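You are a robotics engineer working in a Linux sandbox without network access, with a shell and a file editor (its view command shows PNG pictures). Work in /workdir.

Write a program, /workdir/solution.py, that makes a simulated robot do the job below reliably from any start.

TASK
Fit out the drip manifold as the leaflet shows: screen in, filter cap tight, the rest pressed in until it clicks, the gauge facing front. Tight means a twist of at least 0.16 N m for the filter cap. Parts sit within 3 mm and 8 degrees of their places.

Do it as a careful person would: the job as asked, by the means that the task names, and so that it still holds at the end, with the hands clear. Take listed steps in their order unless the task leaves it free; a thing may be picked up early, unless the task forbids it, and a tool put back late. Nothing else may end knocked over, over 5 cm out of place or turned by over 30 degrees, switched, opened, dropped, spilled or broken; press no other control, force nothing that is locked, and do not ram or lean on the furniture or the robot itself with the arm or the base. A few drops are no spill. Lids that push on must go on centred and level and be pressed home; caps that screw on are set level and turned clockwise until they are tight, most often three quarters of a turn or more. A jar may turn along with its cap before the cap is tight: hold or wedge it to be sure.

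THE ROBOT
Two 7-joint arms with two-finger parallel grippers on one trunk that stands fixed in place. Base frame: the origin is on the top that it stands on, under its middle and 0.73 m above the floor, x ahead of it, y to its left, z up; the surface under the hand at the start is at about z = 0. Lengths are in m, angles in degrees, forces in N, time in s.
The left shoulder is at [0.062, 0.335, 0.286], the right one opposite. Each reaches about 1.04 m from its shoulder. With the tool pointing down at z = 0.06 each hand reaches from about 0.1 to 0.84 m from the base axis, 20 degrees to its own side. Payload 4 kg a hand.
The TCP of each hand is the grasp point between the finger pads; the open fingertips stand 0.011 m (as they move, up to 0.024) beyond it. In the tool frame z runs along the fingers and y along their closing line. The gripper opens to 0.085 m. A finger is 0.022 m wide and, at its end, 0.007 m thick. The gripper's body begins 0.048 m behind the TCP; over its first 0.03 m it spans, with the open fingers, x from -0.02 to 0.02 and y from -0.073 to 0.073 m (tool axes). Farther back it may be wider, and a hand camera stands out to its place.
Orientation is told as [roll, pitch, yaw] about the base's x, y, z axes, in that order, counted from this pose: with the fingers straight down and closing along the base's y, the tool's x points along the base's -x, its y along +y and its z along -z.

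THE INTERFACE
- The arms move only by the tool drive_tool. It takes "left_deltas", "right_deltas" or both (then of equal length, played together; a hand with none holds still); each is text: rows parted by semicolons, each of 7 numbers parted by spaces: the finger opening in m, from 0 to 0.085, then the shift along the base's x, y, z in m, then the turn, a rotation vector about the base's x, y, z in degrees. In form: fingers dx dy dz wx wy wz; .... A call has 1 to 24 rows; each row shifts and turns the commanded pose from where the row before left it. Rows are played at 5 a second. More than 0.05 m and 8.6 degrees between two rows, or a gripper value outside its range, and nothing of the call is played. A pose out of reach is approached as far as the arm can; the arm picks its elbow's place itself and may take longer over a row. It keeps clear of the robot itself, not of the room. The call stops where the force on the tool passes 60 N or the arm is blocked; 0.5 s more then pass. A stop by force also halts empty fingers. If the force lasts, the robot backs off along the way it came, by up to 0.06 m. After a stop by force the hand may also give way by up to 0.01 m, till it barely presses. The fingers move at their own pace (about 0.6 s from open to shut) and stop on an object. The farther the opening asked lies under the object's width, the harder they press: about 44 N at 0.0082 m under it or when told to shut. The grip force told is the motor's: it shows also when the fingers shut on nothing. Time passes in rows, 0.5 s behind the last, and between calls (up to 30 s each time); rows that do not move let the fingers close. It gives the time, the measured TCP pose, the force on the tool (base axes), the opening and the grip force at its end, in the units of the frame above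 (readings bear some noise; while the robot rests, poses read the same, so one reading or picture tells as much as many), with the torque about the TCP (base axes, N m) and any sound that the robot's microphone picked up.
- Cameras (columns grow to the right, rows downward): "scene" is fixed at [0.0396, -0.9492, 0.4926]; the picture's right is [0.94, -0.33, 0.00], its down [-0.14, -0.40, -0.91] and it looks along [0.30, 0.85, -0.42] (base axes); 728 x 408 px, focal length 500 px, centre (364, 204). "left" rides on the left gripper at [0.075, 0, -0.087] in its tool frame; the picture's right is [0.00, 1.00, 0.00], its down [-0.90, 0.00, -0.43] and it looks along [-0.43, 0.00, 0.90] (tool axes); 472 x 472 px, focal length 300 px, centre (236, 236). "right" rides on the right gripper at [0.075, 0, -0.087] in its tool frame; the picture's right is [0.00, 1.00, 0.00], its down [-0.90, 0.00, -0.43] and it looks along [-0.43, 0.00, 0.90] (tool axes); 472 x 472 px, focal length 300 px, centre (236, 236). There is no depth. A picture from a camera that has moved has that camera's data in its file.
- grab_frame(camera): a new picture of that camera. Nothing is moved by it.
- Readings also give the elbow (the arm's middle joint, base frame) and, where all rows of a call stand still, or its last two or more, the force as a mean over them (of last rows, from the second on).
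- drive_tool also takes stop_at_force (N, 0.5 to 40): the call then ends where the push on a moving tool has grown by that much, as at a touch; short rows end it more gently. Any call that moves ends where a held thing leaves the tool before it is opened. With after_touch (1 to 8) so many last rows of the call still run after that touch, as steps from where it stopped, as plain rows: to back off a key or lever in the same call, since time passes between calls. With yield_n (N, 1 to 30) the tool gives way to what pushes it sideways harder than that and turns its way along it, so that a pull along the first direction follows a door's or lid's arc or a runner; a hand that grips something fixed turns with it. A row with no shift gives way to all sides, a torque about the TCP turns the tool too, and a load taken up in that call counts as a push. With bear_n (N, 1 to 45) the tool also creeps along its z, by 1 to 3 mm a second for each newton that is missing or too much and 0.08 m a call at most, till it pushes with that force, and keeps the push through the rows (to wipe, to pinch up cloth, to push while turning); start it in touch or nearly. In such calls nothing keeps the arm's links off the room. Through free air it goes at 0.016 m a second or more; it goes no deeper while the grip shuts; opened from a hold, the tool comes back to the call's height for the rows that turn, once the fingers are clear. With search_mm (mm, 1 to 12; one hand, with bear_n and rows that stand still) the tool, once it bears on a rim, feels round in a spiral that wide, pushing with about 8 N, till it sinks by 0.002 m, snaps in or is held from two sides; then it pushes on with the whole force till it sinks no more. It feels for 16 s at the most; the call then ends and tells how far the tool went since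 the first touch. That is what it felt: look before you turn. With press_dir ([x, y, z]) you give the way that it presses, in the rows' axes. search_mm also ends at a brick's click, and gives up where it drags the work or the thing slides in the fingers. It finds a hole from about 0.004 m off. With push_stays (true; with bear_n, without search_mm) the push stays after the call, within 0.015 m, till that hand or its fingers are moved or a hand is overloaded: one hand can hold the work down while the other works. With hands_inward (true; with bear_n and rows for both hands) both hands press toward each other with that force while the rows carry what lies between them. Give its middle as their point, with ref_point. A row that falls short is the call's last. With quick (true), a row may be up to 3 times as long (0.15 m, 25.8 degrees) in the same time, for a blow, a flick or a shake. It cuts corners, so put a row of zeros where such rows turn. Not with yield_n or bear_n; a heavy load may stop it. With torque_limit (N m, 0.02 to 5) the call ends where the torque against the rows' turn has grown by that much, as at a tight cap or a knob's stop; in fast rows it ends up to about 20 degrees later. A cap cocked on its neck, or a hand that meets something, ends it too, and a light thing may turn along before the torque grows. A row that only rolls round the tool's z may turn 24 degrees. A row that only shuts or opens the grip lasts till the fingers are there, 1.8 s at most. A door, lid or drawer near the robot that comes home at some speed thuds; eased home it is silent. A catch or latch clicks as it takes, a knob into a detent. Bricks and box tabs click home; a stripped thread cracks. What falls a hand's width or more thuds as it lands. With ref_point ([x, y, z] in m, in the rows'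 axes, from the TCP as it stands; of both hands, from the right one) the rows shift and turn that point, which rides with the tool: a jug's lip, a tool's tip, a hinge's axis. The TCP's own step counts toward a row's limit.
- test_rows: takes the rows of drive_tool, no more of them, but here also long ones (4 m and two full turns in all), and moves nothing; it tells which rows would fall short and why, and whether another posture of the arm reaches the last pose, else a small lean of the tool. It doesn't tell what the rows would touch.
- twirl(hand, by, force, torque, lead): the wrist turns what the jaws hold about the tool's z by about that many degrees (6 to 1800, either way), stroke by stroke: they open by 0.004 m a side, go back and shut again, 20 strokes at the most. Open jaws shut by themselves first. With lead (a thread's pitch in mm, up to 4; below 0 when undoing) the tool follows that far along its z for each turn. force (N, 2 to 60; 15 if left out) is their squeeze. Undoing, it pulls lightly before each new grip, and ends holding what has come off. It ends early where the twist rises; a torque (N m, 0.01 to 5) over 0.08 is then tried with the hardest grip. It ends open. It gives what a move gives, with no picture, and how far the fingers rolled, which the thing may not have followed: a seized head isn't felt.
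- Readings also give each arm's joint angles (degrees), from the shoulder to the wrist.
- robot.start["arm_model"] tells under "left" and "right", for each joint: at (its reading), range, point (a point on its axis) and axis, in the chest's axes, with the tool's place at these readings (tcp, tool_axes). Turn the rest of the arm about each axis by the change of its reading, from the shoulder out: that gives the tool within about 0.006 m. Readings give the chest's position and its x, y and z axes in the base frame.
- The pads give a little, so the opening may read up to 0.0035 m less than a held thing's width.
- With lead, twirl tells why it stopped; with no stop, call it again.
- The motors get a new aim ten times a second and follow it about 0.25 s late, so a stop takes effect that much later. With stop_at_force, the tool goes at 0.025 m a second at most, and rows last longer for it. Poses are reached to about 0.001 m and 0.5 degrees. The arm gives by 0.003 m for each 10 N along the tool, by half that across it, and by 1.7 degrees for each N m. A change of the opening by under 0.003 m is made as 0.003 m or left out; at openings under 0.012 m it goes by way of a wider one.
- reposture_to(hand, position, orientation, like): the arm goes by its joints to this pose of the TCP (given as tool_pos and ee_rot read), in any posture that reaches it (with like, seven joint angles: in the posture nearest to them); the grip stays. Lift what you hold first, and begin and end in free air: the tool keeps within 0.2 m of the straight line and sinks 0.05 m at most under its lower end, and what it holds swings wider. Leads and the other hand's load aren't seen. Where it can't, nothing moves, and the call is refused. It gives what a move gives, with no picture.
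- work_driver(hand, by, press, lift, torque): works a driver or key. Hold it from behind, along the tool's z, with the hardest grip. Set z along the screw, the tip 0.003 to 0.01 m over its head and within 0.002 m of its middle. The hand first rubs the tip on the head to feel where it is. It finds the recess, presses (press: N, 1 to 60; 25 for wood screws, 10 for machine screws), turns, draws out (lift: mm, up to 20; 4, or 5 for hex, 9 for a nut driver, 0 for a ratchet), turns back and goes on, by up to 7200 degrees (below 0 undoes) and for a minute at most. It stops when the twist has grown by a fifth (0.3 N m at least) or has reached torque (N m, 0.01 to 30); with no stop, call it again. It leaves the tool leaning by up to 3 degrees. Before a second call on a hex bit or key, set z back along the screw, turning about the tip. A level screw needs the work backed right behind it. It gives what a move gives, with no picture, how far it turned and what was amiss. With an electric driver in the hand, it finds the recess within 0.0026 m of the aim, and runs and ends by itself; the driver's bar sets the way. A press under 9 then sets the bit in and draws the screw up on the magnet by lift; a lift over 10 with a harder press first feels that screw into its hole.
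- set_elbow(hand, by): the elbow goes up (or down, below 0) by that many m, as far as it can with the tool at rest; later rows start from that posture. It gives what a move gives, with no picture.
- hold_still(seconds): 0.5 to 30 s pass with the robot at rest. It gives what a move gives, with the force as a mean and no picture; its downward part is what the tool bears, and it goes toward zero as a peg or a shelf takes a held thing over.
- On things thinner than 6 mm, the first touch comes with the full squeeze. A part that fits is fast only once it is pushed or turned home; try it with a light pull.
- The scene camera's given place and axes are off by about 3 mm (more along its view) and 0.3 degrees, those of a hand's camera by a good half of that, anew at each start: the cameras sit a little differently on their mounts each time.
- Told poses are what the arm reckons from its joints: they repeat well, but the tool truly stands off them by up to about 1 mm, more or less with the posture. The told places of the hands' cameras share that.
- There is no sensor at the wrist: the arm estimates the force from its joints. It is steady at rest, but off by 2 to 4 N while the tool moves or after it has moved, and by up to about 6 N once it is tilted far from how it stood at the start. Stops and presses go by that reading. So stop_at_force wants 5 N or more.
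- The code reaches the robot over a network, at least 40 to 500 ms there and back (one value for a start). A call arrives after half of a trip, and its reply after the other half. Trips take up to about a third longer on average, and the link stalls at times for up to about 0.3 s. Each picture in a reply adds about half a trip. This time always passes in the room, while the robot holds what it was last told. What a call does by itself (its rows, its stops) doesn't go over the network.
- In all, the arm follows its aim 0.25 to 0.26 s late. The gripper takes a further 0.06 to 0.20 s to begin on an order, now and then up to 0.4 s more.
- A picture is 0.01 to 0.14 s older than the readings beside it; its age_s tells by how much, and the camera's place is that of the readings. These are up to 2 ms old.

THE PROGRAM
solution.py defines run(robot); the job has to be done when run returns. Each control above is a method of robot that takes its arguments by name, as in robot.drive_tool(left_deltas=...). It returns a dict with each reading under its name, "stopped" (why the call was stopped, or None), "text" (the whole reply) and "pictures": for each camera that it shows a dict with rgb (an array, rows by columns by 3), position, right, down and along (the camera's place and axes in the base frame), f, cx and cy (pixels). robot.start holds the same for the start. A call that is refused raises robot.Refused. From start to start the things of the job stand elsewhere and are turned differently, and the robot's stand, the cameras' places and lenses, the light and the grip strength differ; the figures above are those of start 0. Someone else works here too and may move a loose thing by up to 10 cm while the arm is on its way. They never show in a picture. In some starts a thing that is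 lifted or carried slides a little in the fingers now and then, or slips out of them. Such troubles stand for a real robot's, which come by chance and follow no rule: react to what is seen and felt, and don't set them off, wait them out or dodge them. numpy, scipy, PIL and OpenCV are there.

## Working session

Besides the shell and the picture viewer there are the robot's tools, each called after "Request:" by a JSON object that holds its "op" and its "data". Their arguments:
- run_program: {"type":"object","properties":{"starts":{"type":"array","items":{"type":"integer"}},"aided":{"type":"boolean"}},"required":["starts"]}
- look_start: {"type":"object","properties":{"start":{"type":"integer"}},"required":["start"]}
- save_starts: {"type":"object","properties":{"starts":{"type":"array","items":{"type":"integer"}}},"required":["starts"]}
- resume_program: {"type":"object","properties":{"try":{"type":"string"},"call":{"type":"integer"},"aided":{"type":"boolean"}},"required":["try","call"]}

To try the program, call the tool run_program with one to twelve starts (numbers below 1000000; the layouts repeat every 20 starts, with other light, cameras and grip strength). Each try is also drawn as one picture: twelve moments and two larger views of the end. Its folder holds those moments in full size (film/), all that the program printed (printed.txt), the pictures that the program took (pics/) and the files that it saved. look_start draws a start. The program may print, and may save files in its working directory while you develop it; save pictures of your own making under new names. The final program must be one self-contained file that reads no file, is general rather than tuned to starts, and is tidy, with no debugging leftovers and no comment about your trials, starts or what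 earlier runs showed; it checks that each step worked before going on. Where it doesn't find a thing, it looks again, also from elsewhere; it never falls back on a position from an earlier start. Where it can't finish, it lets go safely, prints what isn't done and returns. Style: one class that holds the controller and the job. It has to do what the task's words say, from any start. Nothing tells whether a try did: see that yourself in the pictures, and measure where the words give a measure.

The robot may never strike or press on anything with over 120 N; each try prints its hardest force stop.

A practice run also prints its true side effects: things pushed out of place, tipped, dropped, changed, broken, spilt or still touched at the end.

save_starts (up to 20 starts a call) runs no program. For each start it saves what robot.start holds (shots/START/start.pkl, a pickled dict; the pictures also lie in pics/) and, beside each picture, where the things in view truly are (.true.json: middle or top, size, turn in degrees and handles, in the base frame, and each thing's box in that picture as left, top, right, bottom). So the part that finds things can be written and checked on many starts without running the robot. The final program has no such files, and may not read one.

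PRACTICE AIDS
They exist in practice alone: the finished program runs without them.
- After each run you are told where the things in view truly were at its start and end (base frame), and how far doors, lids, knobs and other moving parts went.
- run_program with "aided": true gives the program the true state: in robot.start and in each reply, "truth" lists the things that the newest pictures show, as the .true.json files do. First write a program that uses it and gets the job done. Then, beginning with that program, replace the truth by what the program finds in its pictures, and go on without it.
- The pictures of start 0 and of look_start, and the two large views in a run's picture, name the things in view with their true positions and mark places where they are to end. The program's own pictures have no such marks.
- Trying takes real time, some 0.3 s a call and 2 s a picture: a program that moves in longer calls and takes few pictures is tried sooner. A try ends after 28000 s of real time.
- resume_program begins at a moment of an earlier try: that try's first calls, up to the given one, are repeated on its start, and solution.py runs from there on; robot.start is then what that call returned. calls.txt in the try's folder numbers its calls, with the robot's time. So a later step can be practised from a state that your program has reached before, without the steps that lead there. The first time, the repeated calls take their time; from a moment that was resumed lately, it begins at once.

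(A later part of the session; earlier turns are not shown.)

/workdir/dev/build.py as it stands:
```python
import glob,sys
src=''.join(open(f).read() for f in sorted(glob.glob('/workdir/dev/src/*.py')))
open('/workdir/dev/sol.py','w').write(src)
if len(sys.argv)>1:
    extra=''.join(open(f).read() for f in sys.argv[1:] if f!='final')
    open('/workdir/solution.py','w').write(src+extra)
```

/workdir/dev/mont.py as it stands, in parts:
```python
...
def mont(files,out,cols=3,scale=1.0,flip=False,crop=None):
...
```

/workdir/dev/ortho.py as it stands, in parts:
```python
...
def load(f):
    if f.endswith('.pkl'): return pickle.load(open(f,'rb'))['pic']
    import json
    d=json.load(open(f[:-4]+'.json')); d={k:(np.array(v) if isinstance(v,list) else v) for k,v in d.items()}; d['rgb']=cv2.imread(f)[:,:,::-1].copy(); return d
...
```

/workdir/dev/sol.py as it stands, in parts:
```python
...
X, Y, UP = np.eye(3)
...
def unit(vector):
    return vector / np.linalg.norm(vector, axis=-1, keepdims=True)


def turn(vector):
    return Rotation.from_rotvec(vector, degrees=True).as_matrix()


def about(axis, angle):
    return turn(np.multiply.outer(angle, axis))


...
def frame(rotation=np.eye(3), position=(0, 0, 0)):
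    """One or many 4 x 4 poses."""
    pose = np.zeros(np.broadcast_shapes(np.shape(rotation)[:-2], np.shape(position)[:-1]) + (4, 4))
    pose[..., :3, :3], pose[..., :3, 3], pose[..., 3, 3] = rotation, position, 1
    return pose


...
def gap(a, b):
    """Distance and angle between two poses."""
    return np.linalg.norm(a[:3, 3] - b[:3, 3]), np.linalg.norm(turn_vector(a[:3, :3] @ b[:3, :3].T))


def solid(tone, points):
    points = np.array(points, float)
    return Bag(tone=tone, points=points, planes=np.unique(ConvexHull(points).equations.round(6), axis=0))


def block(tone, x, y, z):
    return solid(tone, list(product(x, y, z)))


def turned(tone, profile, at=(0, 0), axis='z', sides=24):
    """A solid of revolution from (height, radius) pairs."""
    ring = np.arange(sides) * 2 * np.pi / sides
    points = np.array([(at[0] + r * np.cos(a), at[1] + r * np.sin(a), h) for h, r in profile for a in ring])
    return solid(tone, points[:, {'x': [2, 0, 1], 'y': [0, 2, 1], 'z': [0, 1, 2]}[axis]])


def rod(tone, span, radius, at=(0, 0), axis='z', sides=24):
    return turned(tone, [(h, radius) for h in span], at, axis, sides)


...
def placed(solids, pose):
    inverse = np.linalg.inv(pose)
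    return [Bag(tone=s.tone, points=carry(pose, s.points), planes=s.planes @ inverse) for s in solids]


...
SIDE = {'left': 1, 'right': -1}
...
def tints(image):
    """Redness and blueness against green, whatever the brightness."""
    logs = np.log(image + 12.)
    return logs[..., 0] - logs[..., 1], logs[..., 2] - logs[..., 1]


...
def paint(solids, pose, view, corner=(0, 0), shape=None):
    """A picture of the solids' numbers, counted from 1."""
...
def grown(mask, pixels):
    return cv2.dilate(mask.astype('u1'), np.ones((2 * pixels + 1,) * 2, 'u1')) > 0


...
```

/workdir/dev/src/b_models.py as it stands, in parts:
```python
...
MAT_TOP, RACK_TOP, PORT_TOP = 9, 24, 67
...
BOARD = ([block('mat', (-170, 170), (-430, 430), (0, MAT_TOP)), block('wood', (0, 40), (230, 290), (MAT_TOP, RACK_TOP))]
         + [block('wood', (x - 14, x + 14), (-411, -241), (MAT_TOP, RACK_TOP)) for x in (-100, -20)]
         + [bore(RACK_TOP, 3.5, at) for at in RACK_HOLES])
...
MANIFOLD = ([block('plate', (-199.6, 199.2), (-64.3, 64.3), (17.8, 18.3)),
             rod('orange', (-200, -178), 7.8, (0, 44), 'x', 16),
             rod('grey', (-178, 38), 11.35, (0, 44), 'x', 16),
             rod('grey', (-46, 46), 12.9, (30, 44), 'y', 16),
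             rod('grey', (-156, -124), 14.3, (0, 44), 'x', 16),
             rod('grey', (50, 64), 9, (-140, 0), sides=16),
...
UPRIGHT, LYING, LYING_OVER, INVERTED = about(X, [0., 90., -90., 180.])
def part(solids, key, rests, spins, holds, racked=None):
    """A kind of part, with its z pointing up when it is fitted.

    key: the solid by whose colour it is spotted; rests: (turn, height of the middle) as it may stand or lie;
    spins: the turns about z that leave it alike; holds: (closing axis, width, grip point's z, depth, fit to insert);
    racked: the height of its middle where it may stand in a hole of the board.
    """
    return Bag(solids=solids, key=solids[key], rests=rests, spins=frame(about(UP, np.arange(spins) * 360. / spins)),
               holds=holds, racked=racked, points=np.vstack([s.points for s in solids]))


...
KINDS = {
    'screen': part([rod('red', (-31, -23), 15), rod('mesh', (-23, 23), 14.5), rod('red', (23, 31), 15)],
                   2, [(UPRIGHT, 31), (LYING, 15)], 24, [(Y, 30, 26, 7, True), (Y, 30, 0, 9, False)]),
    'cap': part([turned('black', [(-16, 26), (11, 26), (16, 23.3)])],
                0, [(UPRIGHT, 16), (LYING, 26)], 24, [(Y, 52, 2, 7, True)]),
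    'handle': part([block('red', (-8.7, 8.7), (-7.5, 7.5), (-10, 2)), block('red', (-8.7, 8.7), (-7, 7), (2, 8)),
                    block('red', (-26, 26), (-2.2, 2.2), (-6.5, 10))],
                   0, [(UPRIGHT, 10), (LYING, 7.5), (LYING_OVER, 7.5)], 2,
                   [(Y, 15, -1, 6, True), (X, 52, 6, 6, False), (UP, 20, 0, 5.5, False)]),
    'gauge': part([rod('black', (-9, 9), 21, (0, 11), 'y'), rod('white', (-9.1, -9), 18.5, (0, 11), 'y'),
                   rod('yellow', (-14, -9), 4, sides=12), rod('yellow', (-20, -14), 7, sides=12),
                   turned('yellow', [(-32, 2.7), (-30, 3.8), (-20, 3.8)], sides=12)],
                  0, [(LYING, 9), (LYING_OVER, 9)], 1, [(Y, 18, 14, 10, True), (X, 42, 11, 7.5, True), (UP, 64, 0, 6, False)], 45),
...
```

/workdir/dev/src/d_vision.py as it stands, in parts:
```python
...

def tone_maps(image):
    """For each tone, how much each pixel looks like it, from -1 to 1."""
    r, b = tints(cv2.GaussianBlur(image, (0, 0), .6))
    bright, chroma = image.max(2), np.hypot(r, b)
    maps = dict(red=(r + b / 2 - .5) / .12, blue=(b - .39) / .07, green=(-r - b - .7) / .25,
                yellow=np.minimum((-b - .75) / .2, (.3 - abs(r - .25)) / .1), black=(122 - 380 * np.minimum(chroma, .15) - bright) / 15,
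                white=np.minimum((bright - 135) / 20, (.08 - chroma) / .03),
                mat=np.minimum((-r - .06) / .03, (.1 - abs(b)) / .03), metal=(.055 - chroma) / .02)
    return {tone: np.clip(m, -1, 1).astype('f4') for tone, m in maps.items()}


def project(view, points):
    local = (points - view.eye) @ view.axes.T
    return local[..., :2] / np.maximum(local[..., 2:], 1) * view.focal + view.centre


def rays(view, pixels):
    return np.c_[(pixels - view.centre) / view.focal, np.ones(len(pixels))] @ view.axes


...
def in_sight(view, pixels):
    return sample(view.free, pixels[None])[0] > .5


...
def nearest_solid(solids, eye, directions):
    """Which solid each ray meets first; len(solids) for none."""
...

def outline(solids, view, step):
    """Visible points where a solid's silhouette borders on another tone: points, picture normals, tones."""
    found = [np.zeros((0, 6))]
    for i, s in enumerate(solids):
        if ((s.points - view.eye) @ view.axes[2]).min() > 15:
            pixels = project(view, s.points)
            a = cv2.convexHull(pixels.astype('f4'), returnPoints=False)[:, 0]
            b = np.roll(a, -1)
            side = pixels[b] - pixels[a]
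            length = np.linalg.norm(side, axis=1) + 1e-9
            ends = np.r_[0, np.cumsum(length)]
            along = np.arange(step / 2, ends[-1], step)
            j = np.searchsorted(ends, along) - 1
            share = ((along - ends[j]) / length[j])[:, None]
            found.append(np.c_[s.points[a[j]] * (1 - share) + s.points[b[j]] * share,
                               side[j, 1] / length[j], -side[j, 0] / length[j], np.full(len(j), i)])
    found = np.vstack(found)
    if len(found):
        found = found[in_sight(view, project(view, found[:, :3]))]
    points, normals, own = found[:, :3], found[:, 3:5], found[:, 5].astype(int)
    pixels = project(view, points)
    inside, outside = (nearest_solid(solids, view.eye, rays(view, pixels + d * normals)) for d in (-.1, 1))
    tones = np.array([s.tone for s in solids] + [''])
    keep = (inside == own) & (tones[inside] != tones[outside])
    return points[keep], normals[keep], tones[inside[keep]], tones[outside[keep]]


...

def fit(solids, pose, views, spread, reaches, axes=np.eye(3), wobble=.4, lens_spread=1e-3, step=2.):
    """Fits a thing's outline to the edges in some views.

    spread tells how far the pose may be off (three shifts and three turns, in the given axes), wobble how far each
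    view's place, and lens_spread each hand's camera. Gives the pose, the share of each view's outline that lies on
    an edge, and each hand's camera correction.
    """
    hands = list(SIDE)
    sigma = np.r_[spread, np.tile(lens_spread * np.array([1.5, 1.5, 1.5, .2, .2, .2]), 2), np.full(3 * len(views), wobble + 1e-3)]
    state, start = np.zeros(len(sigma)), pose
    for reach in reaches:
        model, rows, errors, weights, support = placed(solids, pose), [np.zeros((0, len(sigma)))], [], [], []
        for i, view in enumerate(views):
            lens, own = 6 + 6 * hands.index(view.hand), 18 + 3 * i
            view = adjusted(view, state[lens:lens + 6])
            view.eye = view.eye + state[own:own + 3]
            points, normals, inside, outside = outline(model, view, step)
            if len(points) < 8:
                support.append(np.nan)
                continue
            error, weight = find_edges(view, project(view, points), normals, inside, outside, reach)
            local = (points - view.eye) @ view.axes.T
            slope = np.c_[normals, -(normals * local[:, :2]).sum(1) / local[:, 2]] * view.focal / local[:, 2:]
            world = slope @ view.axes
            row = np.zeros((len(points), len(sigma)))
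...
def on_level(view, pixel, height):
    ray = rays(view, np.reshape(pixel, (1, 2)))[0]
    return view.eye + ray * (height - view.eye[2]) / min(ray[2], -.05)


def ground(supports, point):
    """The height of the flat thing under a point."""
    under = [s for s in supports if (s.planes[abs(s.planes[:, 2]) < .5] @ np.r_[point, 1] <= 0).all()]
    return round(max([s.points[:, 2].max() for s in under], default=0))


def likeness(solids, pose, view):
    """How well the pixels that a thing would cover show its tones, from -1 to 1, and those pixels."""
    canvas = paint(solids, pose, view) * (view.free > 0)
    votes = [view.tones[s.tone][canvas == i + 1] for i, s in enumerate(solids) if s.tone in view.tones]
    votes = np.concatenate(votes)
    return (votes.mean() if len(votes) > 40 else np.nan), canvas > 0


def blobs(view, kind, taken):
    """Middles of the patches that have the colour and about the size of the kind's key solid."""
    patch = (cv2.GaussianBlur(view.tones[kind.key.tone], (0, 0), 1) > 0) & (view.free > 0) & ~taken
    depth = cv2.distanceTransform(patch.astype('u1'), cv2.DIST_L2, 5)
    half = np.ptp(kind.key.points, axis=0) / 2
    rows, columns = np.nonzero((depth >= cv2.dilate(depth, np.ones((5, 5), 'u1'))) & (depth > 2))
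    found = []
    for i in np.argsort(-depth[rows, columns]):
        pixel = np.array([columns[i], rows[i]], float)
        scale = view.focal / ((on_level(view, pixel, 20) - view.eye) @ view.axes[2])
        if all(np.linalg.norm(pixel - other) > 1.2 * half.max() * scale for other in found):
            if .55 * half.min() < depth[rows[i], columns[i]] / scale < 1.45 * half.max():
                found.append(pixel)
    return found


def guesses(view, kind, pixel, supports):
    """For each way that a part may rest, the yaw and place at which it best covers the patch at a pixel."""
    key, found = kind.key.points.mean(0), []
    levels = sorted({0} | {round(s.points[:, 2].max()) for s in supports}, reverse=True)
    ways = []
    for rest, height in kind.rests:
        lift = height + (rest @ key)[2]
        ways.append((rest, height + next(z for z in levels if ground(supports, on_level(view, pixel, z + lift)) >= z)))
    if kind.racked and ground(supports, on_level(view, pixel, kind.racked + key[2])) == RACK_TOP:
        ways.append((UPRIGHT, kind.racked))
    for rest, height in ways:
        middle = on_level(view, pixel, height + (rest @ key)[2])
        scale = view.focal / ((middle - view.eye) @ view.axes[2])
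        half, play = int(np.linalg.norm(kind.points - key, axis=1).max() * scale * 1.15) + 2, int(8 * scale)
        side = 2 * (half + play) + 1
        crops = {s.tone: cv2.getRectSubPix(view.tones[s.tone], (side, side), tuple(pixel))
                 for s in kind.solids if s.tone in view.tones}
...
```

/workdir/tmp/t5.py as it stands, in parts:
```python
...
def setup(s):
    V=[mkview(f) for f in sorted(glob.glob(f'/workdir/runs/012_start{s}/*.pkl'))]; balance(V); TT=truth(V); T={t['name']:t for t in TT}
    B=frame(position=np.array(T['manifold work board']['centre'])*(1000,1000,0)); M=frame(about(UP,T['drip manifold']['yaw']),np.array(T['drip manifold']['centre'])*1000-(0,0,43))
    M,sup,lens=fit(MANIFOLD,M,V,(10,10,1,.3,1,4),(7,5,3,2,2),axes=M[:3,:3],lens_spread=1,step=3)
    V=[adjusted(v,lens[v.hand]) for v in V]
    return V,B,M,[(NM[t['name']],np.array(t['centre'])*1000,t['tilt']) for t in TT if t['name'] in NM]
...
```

View /workdir/tmp/a.png

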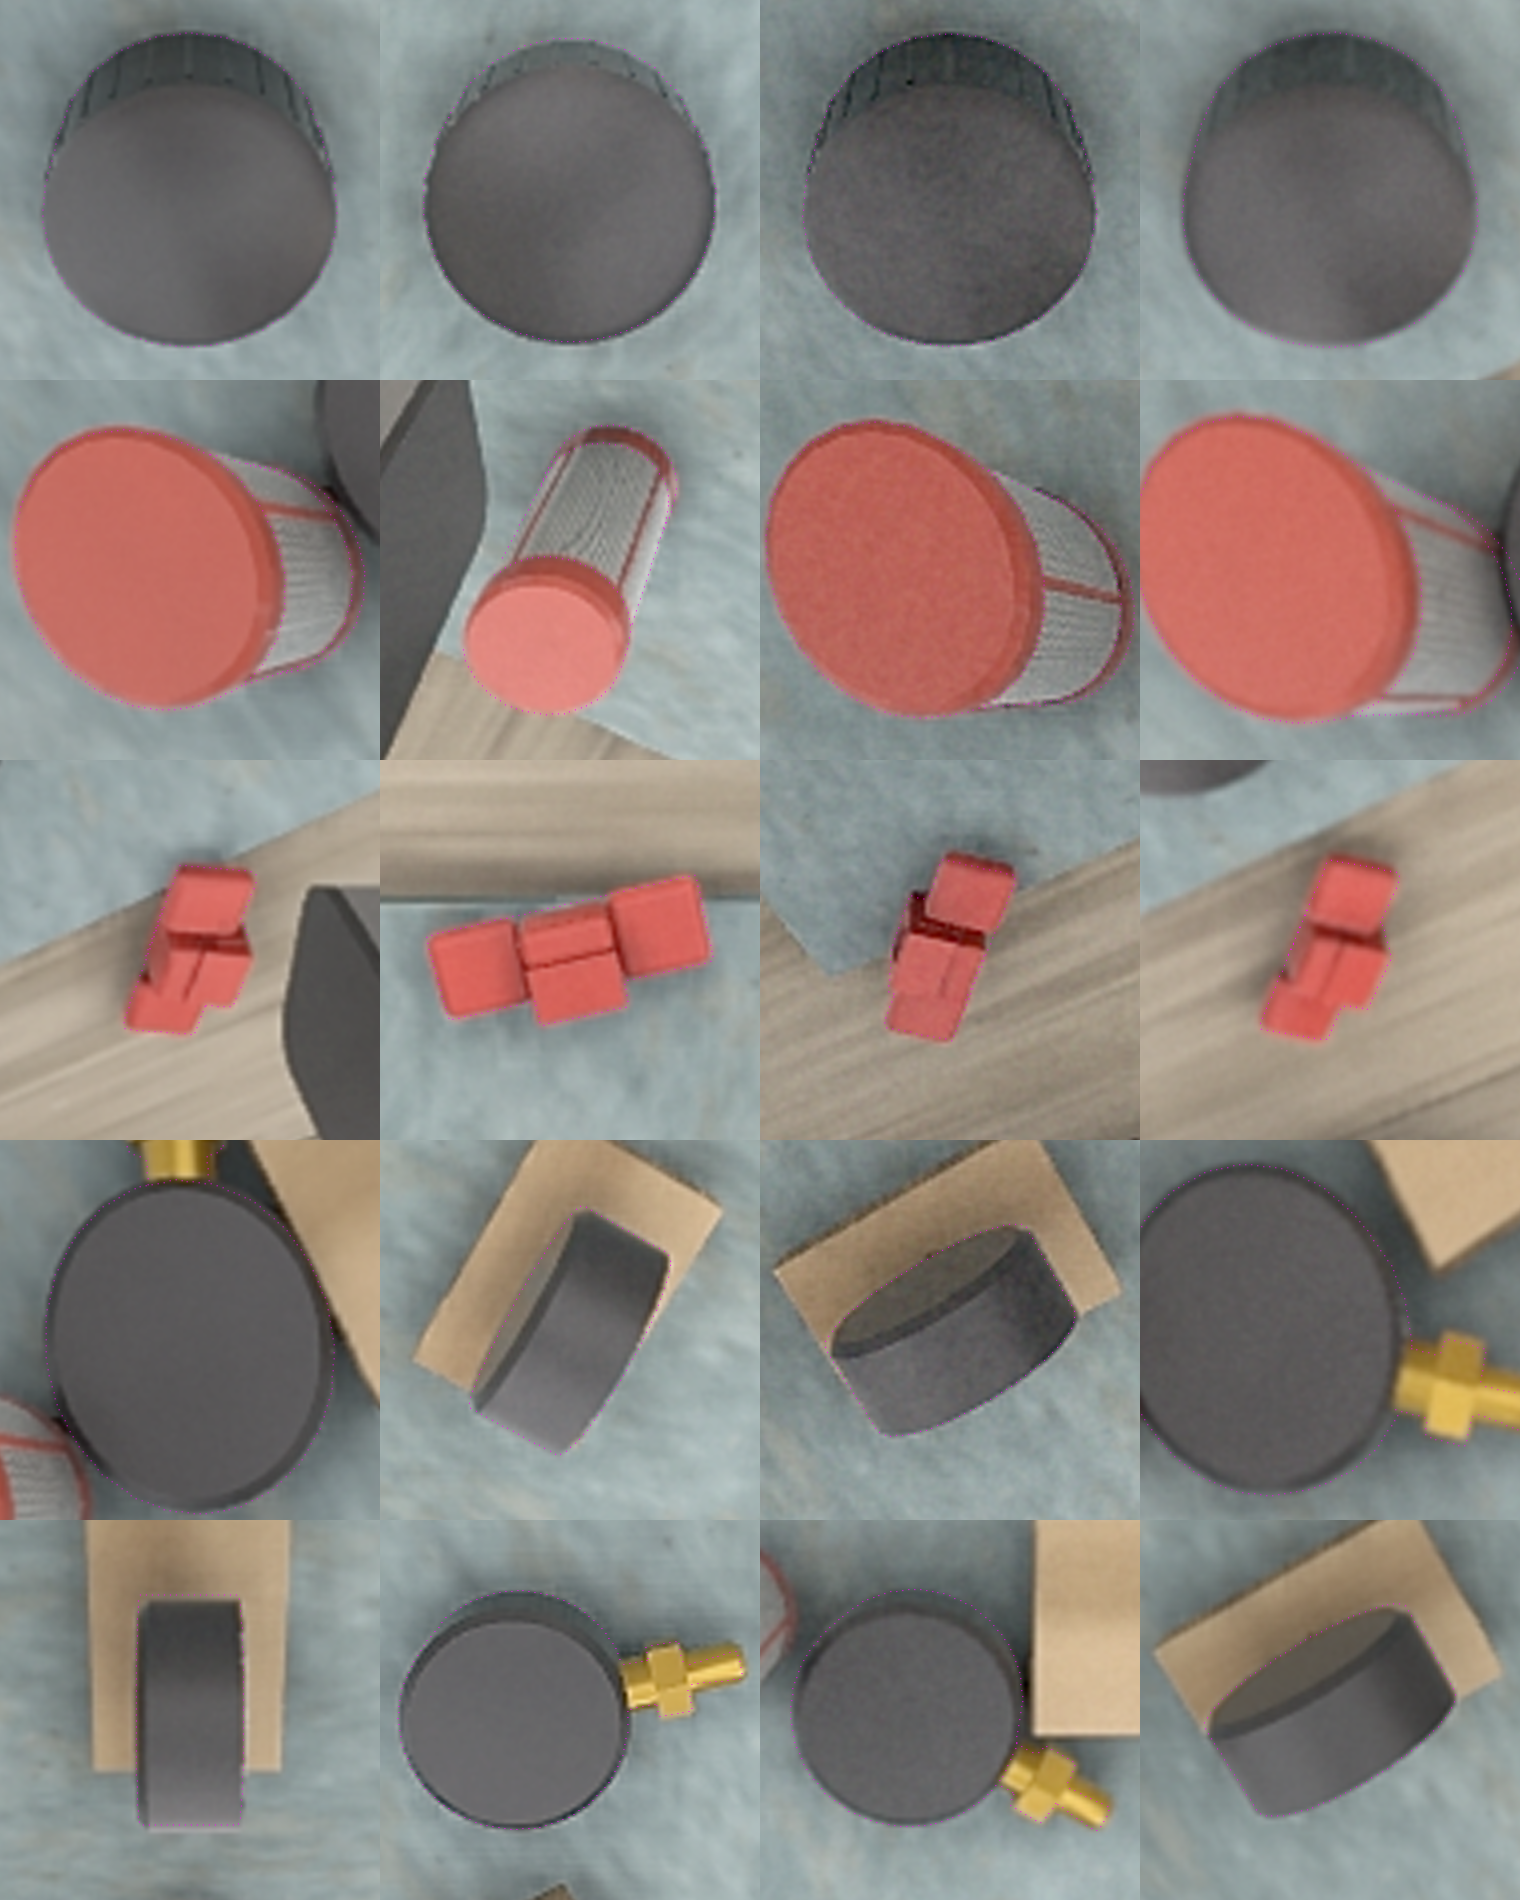

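```bash
cd /workdir; python3 - <<'EOF'
import re
p='dev/src/b_models.py'; s=open(p).read()
s=s.replace("part([turned('black', [(-16, 26), (11, 26), (16, 23.3)])],","part([rod('black', (-16, 15), 26.1)],")
s=s.replace("rod('red', (23, 31), 15)]","turned('red', [(23, 15.1), (29.5, 15.1), (31, 13.6)])]")
s=s.replace("""[block('red', (-8.7, 8.7), (-7.5, 7.5), (-10, 2)), block('red', (-8.7, 8.7), (-7, 7), (2, 8)),
                    block('red', (-26, 26), (-2.2, 2.2), (-6.5, 10))]""","""[block('red', (-8.4, 8.4), (-7.2, 7.2), (-9.8, 2)), block('red', (-8.4, 8.4), (-6.1, 6.1), (2, 8)),
                    block('red', (-25.8, 25.8), (-1.5, 1.5), (-6.6, 9.9))]""")
s=s.replace("""[rod('black', (-9, 9), 21, (0, 11), 'y'), rod('white', (-9.1, -9), 18.5, (0, 11), 'y'),
                   rod('yellow', (-14, -9), 4, sides=12), rod('yellow', (-20, -14), 7, sides=12),
                   turned('yellow', [(-32, 2.7), (-30, 3.8), (-20, 3.8)], sides=12)]""","""[rod('black', (-8.8, 8.8), 20.9, (0, 10.9), 'y'), rod('white', (-8.9, -8.8), 18.7, (0, 10.9), 'y'),
                   rod('yellow', (-15, -9), 4.3, sides=12), rod('yellow', (-21, -15), 6.8, sides=12),
                   turned('yellow', [(-32, 2.7), (-30, 3.6), (-21, 3.6)], sides=12)]""")
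open(p,'w').write(s)
EOF
python3 dev/build.py; cd tmp; cat > t9.py <<'EOF'
from t5 import *
OUT=pickle.load(open('parts.pkl','rb')); H={}
Z=[np.zeros((300,300)) for _ in range(8)]
def add(k,r,b,br):
    np.add.at(Z[k],((r*500+150).clip(0,299).astype(int),(br*2).clip(0,299).astype(int)),1)
    np.add.at(Z[k+4],((r*500+150).clip(0,299).astype(int),(b*500+150).clip(0,299).astype(int)),1)
for s,res in OUT.items():
    V,B,M,TT=setup(s)
    for v in V:
        im=cv2.GaussianBlur(v.image,(0,0),.8); r,b=tints(im); br=im.mean(2)
        allp=np.zeros(r.shape,bool); st=allp.copy(); big=allp.copy(); dr=allp.copy()
        for n,c,tilt,p,vs,e in res:
            k=KINDS[n]; cv=paint(k.solids,p,v); allp|=cv>0
            m=np.isin(cv,[i+1 for i,x in enumerate(k.solids) if x.tone=='black']); m=~grown(~m,1)
            if n=='stopper': st|=m
            elif n in('cap','gauge'): big|=m
            else: dr|=m
        table=paint([block('',(-290,175),(-430,430),(0,1))],B,v)>0
        bg=~grown(allp,2)&~grown(paint(MANIFOLD,M,v)>0,3)&table&(br<90)&~grown(paint(BOARD[4:],B,v)>0,3)
        for k,m in enumerate((st,big,dr,bg)):
            m=m&(v.free>0); add(k,r[m],b[m],br[m])
ims=[]
for z in Z:
    a=cv2.applyColorMap((np.log1p(cv2.GaussianBlur(z,(0,0),1))/np.log1p(z.max())*255).astype('u1'),cv2.COLORMAP_JET); a[::25]//=2; a[:,::50]//=2; a[150]=255; ims.append(cv2.resize(a,None,fx=1.4,fy=1.4))
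mont(ims,'a.png',4)
EOF
python3 t9.py
```

```text
(no output)
```

View /workdir/tmp/a.png

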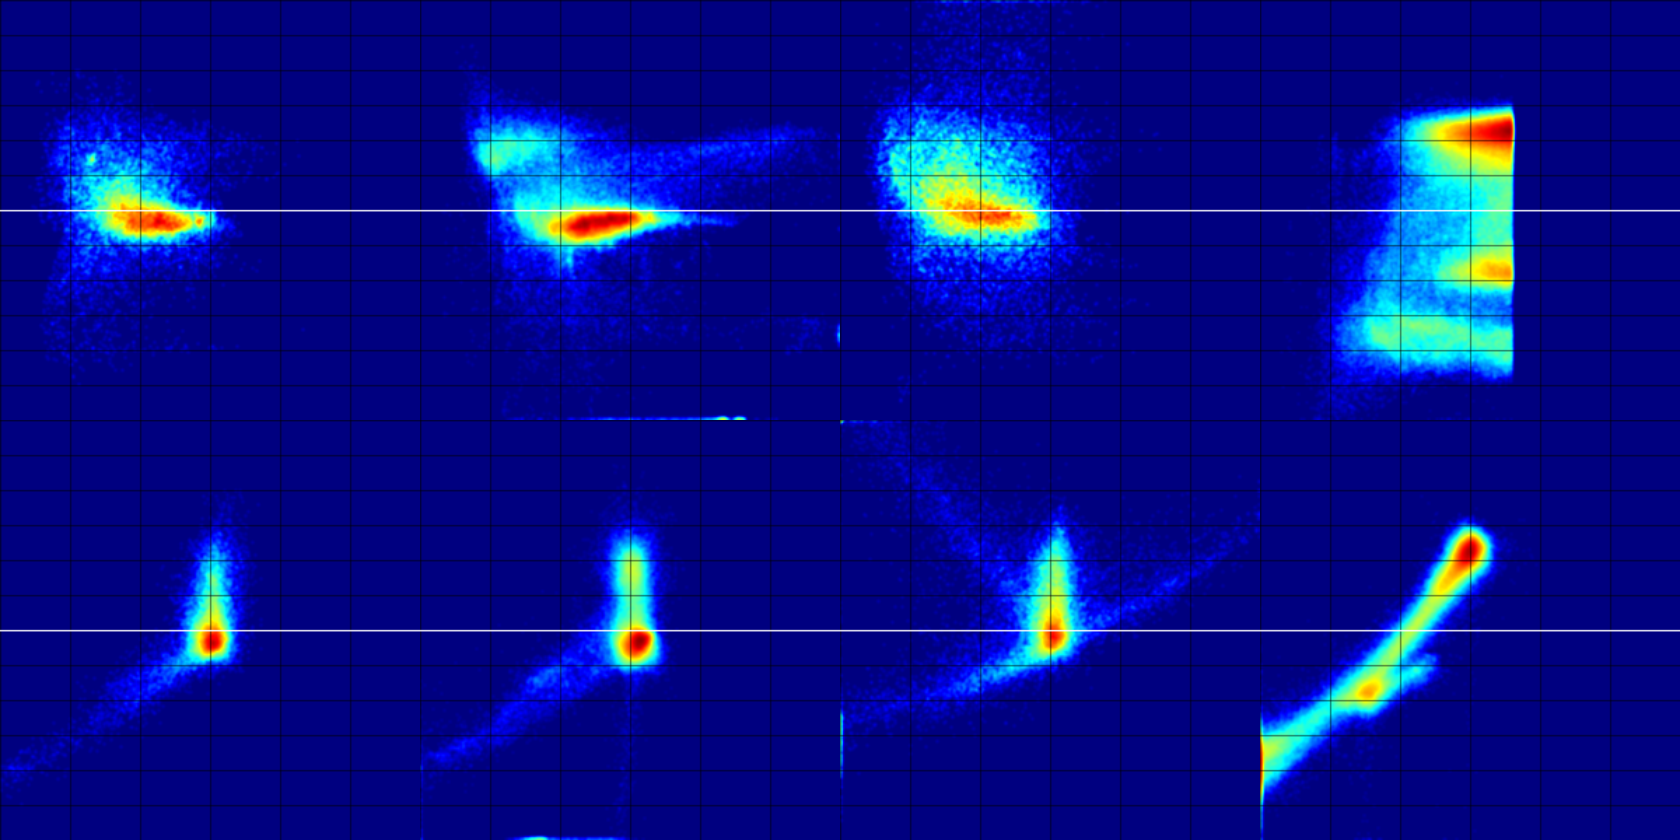

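```bash
cd /workdir; python3 - <<'EOF'
p='dev/src/d_vision.py'; s=open(p).read()
a=s.index("def tone_maps"); b=s.index("def project")
s=s[:a]+'''def tone_maps(image):
    """For each tone, how much each pixel looks like it, from -1 to 1."""
    soft = cv2.GaussianBlur(image, (0, 0), .7)
    (r, b), bright = tints(soft), soft.mean(2)
    chroma, gloom = np.hypot(r, b), np.maximum(50 - bright, 0) * .006
    tests = dict(red=[(r + b / 2 - .5) / .12], blue=[(b - .39) / .07], green=[(-r - b - .7) / .25],
                 yellow=[(-b - .75) / .2, (.3 - abs(r - .25)) / .1],
                 black=[(r + b + .035 + gloom) / .02, (.1 + gloom - chroma) / .03, (100 - bright) / 12],
                 white=[(bright - 105) / 20, (.16 - chroma) / .03, (r + .03) / .02],
                 mat=[(-r - .06) / .03, (.1 - abs(b)) / .03], metal=[(.055 - chroma) / .02])
    return {tone: np.clip(np.min(test, axis=0), -1, 1).astype('f4') for tone, test in tests.items()}


'''+s[b:]
a=s.index("def likeness")
s=s[:a]+'''def likeness(solids, pose, view):
    """How well the pixels that a thing would cover show its tones, from -1 to 1, and those pixels."""
    canvas = paint(solids, pose, view) * (view.free > 0)
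    votes = np.concatenate([view.tones[s.tone][canvas == i + 1] for i, s in enumerate(solids) if s.tone in view.tones])
    return (votes.mean() if len(votes) > 40 else np.nan), canvas > 0


def blobs(view, kind, taken):
    """Middles of the patches that have the colour and about the size of the kind's key solid."""
    patch = (cv2.GaussianBlur(view.tones[kind.key.tone], (0, 0), 1) > 0) & (view.free > 0) & ~taken
    depth = cv2.distanceTransform(patch.astype('u1'), cv2.DIST_L2, 5)
    half = np.ptp(kind.key.points, axis=0) / 2
    rows, columns = np.nonzero((depth >= cv2.dilate(depth, np.ones((5, 5), 'u1'))) & (depth > 2))
    found = []
    for i in np.argsort(-depth[rows, columns]):
        pixel = np.array([columns[i], rows[i]], float)
        scale = view.focal / ((on_level(view, pixel, 20) - view.eye) @ view.axes[2])
        if all(np.linalg.norm(pixel - other) > 1.2 * half.max() * scale for other in found):
            if .55 * half.min() < depth[rows[i], columns[i]] / scale < 1.6 * half.max():
                found.append(pixel)
    return found


def ways_to_rest(kind, place, supports):
    """The (turn, height of the middle) with which a part may rest; place gives its spot for a turn and a height."""
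    levels = sorted({0} | {round(s.points[:, 2].max()) for s in supports}, reverse=True)
    ways = [(rest, next(z + height for z in levels if ground(supports, place(rest, z + height)) >= z))
            for rest, height in kind.rests]
    if kind.racked and ground(supports, place(UPRIGHT, kind.racked)) == RACK_TOP:
        ways = [(UPRIGHT, kind.racked)] + [way for way in ways if way[0][2, 2] > -.9]
    return ways


def guesses(view, kind, pixel, supports):
    """The poses in which a resting part would best cover the patch at a pixel."""
    key, found = kind.key.points.mean(0), []
    for rest, height in ways_to_rest(kind, lambda rest, z: on_level(view, pixel, z + (rest @ key)[2]), supports):
        middle = on_level(view, pixel, height + (rest @ key)[2])
        scale = view.focal / ((middle - view.eye) @ view.axes[2])
        half, play = int(np.linalg.norm(kind.points - key, axis=1).max() * scale * 1.15) + 2, int(8 * scale)
        side = 2 * (half + play) + 1
        crops = {s.tone: cv2.getRectSubPix(view.tones[s.tone], (side, side), tuple(pixel))
                 for s in kind.solids if s.tone in view.tones}
        ring = []
        for yaw in [0.] if kind.round and abs(rest[2, 2]) > .9 else np.arange(0, 360, 15.):
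            rotation = about(UP, yaw) @ rest
            canvas = paint(kind.solids, frame(rotation, middle - rotation @ key), view, pixel - half, (2 * half + 1,) * 2)
            score = sum(cv2.matchTemplate(crop, np.array([0] + [s.tone == tone for s in kind.solids], 'f4')[canvas], cv2.TM_CCORR)
                        for tone, crop in crops.items())
            _, top, _, at = cv2.minMaxLoc(score)
            ring.append((top * (top > .15 * np.count_nonzero(canvas)),
                         frame(rotation, on_level(view, pixel + at - play, middle[2]) - rotation @ key)))
        found += [ring[i] for i in range(len(ring)) if ring[i][0] >= max(1, ring[i - 1][0], ring[(i + 1) % len(ring)][0])]
    found.sort(key=lambda guess: -guess[0])
    return [pose for score, pose in found[:5] if score > .7 * found[0][0]]


def levelled(kind, pose):
    """The same pose of a round part, spun so that its y axis is level."""
    axis = pose[:3, 2]
    if not kind.round or abs(axis[2]) > .999:
        return pose
    side = unit(np.cross(UP, axis))
    return frame(np.c_[np.cross(side, axis), side, axis], pose[:3, 3])


def settle(kind, pose, views, supports):
    """Fits a loose part freely, then on its support if it is that near to resting flat."""
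    pose, support, _ = fit(kind.solids, pose, views, (4, 4, 1.5, 10, 10, 12), (5, 3, 2, 2), step=1.5, hidden_by=supports)
    for rest, height in ways_to_rest(kind, lambda rest, z: pose[:3, 3], supports):
        up = pose[:3, :3] @ rest[2]
        if kind.round and abs(rest[2, 2]) < .1:
            up = unit(UP - pose[:3, 2] * pose[2, 2] + 1e-9)
        if up[2] > np.cos(np.radians(6)) and abs(pose[2, 3] - height) < 3:
            flat = frame(turn(np.degrees(np.cross(up, UP))) @ pose[:3, :3], np.r_[pose[:2, 3], height])
            pose, support, _ = fit(kind.solids, flat, views, (3, 3, .2, .3, .3, 8), (3, 2), step=1.5, hidden_by=supports)
            break
    return levelled(kind, pose), support


def find_parts(views, names, known, supports, within):
    """The loose parts in some views. known: solids that are none; within: tells whether a place counts."""
    taken = [grown(paint(known, frame(), view), 2) for view in views]
    found = []
    for name in names:
        kind, tried = KINDS[name], []
        for view, mask in zip(views, taken):
            spots = [pixel for pixel in blobs(view, kind, mask) if within(on_level(view, pixel, 20))]
            for guess in [guess for pixel in spots for guess in guesses(view, kind, pixel, supports)]:
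                if any(np.less(gap(guess, other), (3, 10)).all() for other in tried):
                    continue
                tried.append(guess)
                pose, edges = settle(kind, guess, views, supports)
                tones, covers = zip(*(likeness(kind.solids, pose, other) for other in views))
                areas = np.array([cover.sum() for cover in covers]) * np.isfinite(tones) * np.isfinite(edges)
                if areas.any():
                    tone, edge = (np.nansum(areas * np.array(x)) / areas.sum() for x in (tones, edges))
                    if tone > .1 and edge > .5 and tone + edge > 1:
                        found.append(Bag(name=name, pose=pose, tone=tone, edge=edge, covers=covers,
                                         weight=(1 + tone) * edge * np.sqrt(areas.sum()), seen=np.count_nonzero(areas)))
    parts = []
    for thing in sorted(found, key=lambda thing: -thing.weight):
        shared = sum((cover & mask).sum() for cover, mask in zip(thing.covers, taken))
        if shared < .5 * sum(cover.sum() for cover in thing.covers):
            taken = [mask | cover for cover, mask in zip(thing.covers, taken)]
            parts.append(thing)
    return parts
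'''
s=s.replace('''def outline(solids, view, step):
    """Visible points where a solid's silhouette borders on another tone: points, picture normals, tones."""''','''def outline(solids, view, step, hidden_by=()):
    """Visible points where a solid's silhouette borders on another tone: points, picture normals, tones."""''')
s=s.replace('''    inside, outside = (nearest_solid(solids, view.eye, rays(view, pixels + d * normals)) for d in (-.1, 1))
''','''    inside = nearest_solid([*solids, *hidden_by], view.eye, rays(view, pixels - .1 * normals)).clip(0, len(solids))
    outside = nearest_solid(solids, view.eye, rays(view, pixels + normals))
''')
s=s.replace("lens_spread=1e-3, step=2.):","lens_spread=1e-3, step=2., hidden_by=()):").replace("outline(model, view, step)","outline(model, view, step, hidden_by)")
open(p,'w').write(s)
p='dev/src/b_models.py'; s=open(p).read()
s=s.replace("holds=holds, racked=racked,","round=spins > 2, holds=holds, racked=racked,")
open(p,'w').write(s)
EOF
python3 dev/build.py; cd tmp; cat > t10.py <<'EOF'
from t5 import *
OUT=pickle.load(open('parts.pkl','rb'))
import itertools
for s,res in OUT.items():
    V,B,M,TT=setup(s); sup=placed(BOARD[:4],B)+placed(MANIFOLD[:1],M); known=placed(MANIFOLD,M); t0=time.time()
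    within=lambda p:-290<p[0]-B[0,3]<180 and abs(p[1]-B[1,3])<590
    def check(W,within,tag):
        P=find_parts(W,list(KINDS),known,sup,within); o=[]; got=set()
        for p in P:
            d,t=min(((np.linalg.norm(p.pose[:3,3]-r[1]),i) for i,r in enumerate(res) if r[0]==p.name),default=(999,-1))
            a=np.degrees(np.arccos(np.clip(p.pose[:3,2]@res[t][3][:3,2],-1,1)))
            if d<12: got.add(t)
            if d>3.5 or a>12: o.append(f'{p.name}{p.pose[:3,3].round()} d{d:.0f} a{a:.0f} t{p.tone:.2f} e{p.edge:.2f} n{p.seen}')
        for i,r in enumerate(res):
            c=r[1]
            if within(c) and i not in got and any(in_sight(v,project(v,c)+np.array([[0,0],[15,15],[-15,15],[15,-15],[-15,-15]])).all() for v in W): o.append('MISS '+r[0]+str(c))
        if o: print(s,tag,len(P),*o,sep=' | ')
    for h in SIDE: check([v for v in V if v.name.startswith('s_'+h)],within,'survey '+h)
    t1=time.time(); D={v.name:v for v in V}
    for r in res:
        if len(r[4])>1: check([D[x] for x in r[4][:2]],lambda p:np.linalg.norm(p[:2]-r[1][:2])<22,r[0]+' '+','.join(r[4][:2]))
    print(s,'%.1f %.1f'%(t1-t0,time.time()-t1))
EOF
python3 t10.py 2>&1 | cut -c1-400
```

```text
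100 | survey right | 9 | handle[182. 252.   7.] d6 a157 t0.67 e0.79 n1 | MISS gauge[405. 236.  18.] | MISS blue[ 239. -474.   19.]
100 | blue c_right3,s_right0 | 0 | MISS blue[ 239. -474.   19.]
100 3.3 3.8
101 | survey right | 9 | MISS yellow[ 275. -419.   30.] | MISS yellow[ 398. -431.   18.]
101 | screen c_left1,c_left3 | 0 | MISS screen[408. 296.  40.]
101 3.2 4.6
103 | survey left | 4 | handle[201. 328.   7.] d11 a2 t0.87 e0.91 n1
103 | survey right | 3 | MISS blue[ 397. -289.   19.] | MISS yellow[ 307. -406.   19.] | MISS yellow[ 345. -275.   19.] | MISS blue[ 249. -174.   19.] | MISS green[ 486. -313.   19.] | MISS stopper[ 292. -222.   17.]
103 | handle c_left2,s_left0 | 1 | handle[202. 328.   9.] d9 a8 t0.67 e0.89 n2
103 2.7 4.1
105 | survey right | 8 | MISS blue[ 425. -448.   19.] | MISS yellow[ 166. -251.    9.]
105 4.1 5.0
111 | survey right | 6 | MISS blue[ 370. -284.   18.] | MISS yellow[ 271. -142.   18.]
111 | screen c_left3,c_left2 | 0 | MISS screen[345. 430.  40.]
111 | gauge c_left2,c_left3 | 0 | MISS gauge[345. 340.  45.]
111 3.3 3.5
112 | survey right | 4 | MISS blue[ 431. -210.   18.] | MISS yellow[ 308. -242.   18.] | MISS yellow[ 313. -304.   18.] | MISS blue[ 178. -329.   10.]
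112 3.1 2.9
113 | survey right | 6 | stopper[ 275. -221.   26.] d1 a179 t0.16 e0.98 n2 | MISS blue[ 321. -253.   18.] | MISS blue[ 317. -315.   18.]
113 | stopper c_right3,s_right0 | 1 | stopper[ 275. -221.   26.] d1 a179 t0.36 e0.99 n2
113 3.2 4.0
117 | survey left | 5 | handle[205. 426.  12.] d6 a3 t0.74 e0.91 n2
117 | survey right | 3 | stopper[ 404. -182.   21.] d6 a90 t0.27 e0.76 n3 | MISS blue[ 317. -247.   19.] | MISS yellow[209.  26.  18.] | MISS yellow[ 317. -157.   18.] | MISS blue[ 275. -266.   30.] | MISS green[ 452. -162.   19.]
117 2.9 3.2
```

```bash
cd /workdir/tmp; cat > t11.py <<'EOF'
from t5 import *
OUT=pickle.load(open('parts.pkl','rb')); ims=[]
for s in (103,117,112,111):
    V,B,M,TT=setup(s); sup=placed(BOARD[:4],B)
    for n,c,tilt,p,vs,e in OUT[s]:
        if n not in('blue','yellow') and not (s==111 and n in('screen','gauge')): continue
        W=[v for v in V if (v.name.startswith('s_right') if n in('blue','yellow') else v.name in vs[:2]) and in_sight(v,project(v,c)+np.array([[0,0],[12,12],[-12,-12]])).all()]
        for v in W[:1 if n in('blue','yellow') else 2]:
            k=KINDS[n]; u=tuple(map(float,project(v,c))); w=40 if n in('blue','yellow') else 120
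            o=np.full(v.image.shape,160,'u1')
            for t,col in (('black',(0,0,0)),('red',(0,0,255)),('blue',(255,0,0)),('green',(0,200,0)),('yellow',(0,220,255)),('white',(255,255,255))):
                a=((v.tones[t]+1)/2)[...,None]; o=(o*(1-a)+a*np.array(col)).astype('u1')
            for im in (v.image[:,:,::-1].clip(0,255).astype('u1'),o): ims.append(cv2.resize(cv2.getRectSubPix(im,(w,w),u),(160,160),interpolation=cv2.INTER_NEAREST))
            cv=paint(k.solids,p,v); r,b=tints(v.image); m=cv==3
            print(s,n,v.name,'tone %.2f'%likeness(k.solids,p,v)[0],'edge',fit(k.solids,p,[v],np.full(6,.1),(2,),step=1.5,hidden_by=sup)[1],'r,b',np.percentile(r[m],[20,50,80]),np.percentile(b[m],[20,50,80]))
mont(ims,'a.png',8)
EOF
python3 t11.py
```

```text
103 blue s_right0 tone 0.03 edge [0.69] r,b [-0.38 -0.35 -0.24] [0.37 0.46 0.48]
103 yellow s_right0 tone 0.09 edge [0.63] r,b [0.19 0.21 0.23] [-1.06 -0.95 -0.6 ]
103 yellow s_right0 tone -0.03 edge [0.77] r,b [0.18 0.2  0.23] [-1.06 -0.94 -0.64]
103 blue s_right1 tone 0.01 edge [0.72] r,b [-0.4  -0.35 -0.25] [0.33 0.46 0.49]
117 blue s_right0 tone 0.09 edge [0.97] r,b [-0.4  -0.35 -0.27] [0.35 0.45 0.48]
117 yellow s_right1 tone 0.10 edge [0.9] r,b [0.14 0.17 0.22] [-1.11 -0.87 -0.59]
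117 yellow s_right1 tone 0.02 edge [0.97] r,b [0.17 0.19 0.21] [-1.08 -0.9  -0.66]
117 blue s_right0 tone 0.05 edge [1.] r,b [-0.29 -0.26 -0.11] [0.31 0.42 0.43]
112 blue s_right0 tone 0.16 edge [0.86] r,b [-0.41 -0.35 -0.28] [0.36 0.44 0.48]
112 yellow s_right0 tone 0.19 edge [0.84] r,b [0.16 0.19 0.21] [-1.05 -0.92 -0.61]
112 yellow s_right0 tone 0.04 edge [0.97] r,b [0.17 0.19 0.21] [-1.03 -0.91 -0.6 ]
112 blue s_right0 tone 0.12 edge [0.87] r,b [-0.35 -0.31 -0.17] [0.33 0.43 0.47]
111 screen c_left2 tone 0.33 edge [0.78] r,b [0.6  0.62 0.71] [-0.11 -0.08 -0.07]
111 screen c_left3 tone 0.70 edge [0.73] r,b [0.79 0.82 0.84] [-0.17 -0.16 -0.14]Traceback (most recent call last):
  File "/workdir/tmp/t11.py", line 15, in <module>
    print(s,n,v.name,'tone %.2f'%likeness(k.solids,p,v)[0],'edge',fit(k.solids,p,[v],np.full(6,.1),(2,),step=1.5,hidden_by=sup)[1],'r,b',np.percentile(r[m],[20,50,80]),np.percentile(b[m],[20,50,80]))
                                                                                                                                         ~~~~~~~~~~~~~^^^^^^^^^^^^^^^^^
    return _quantile_unchecked(
        a, q, axis, out, overwrite_input, method, keepdims, weights)
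    return _ureduce(a,
                    func=_quantile_ureduce_func,
    ...<5 lines>...
                    overwrite_input=overwrite_input,
                    method=method)
    r = func(a, **kwargs)
    result = _quantile(arr,
                       quantiles=q,
    ...<2 lines>...
                       out=out,
                       weights=wgt)
    slices_having_nans = np.isnan(arr[-1, ...])
                                  ~~~^^^^^^^^^
IndexError: index -1 is out of bounds for axis 0 with size 0
```

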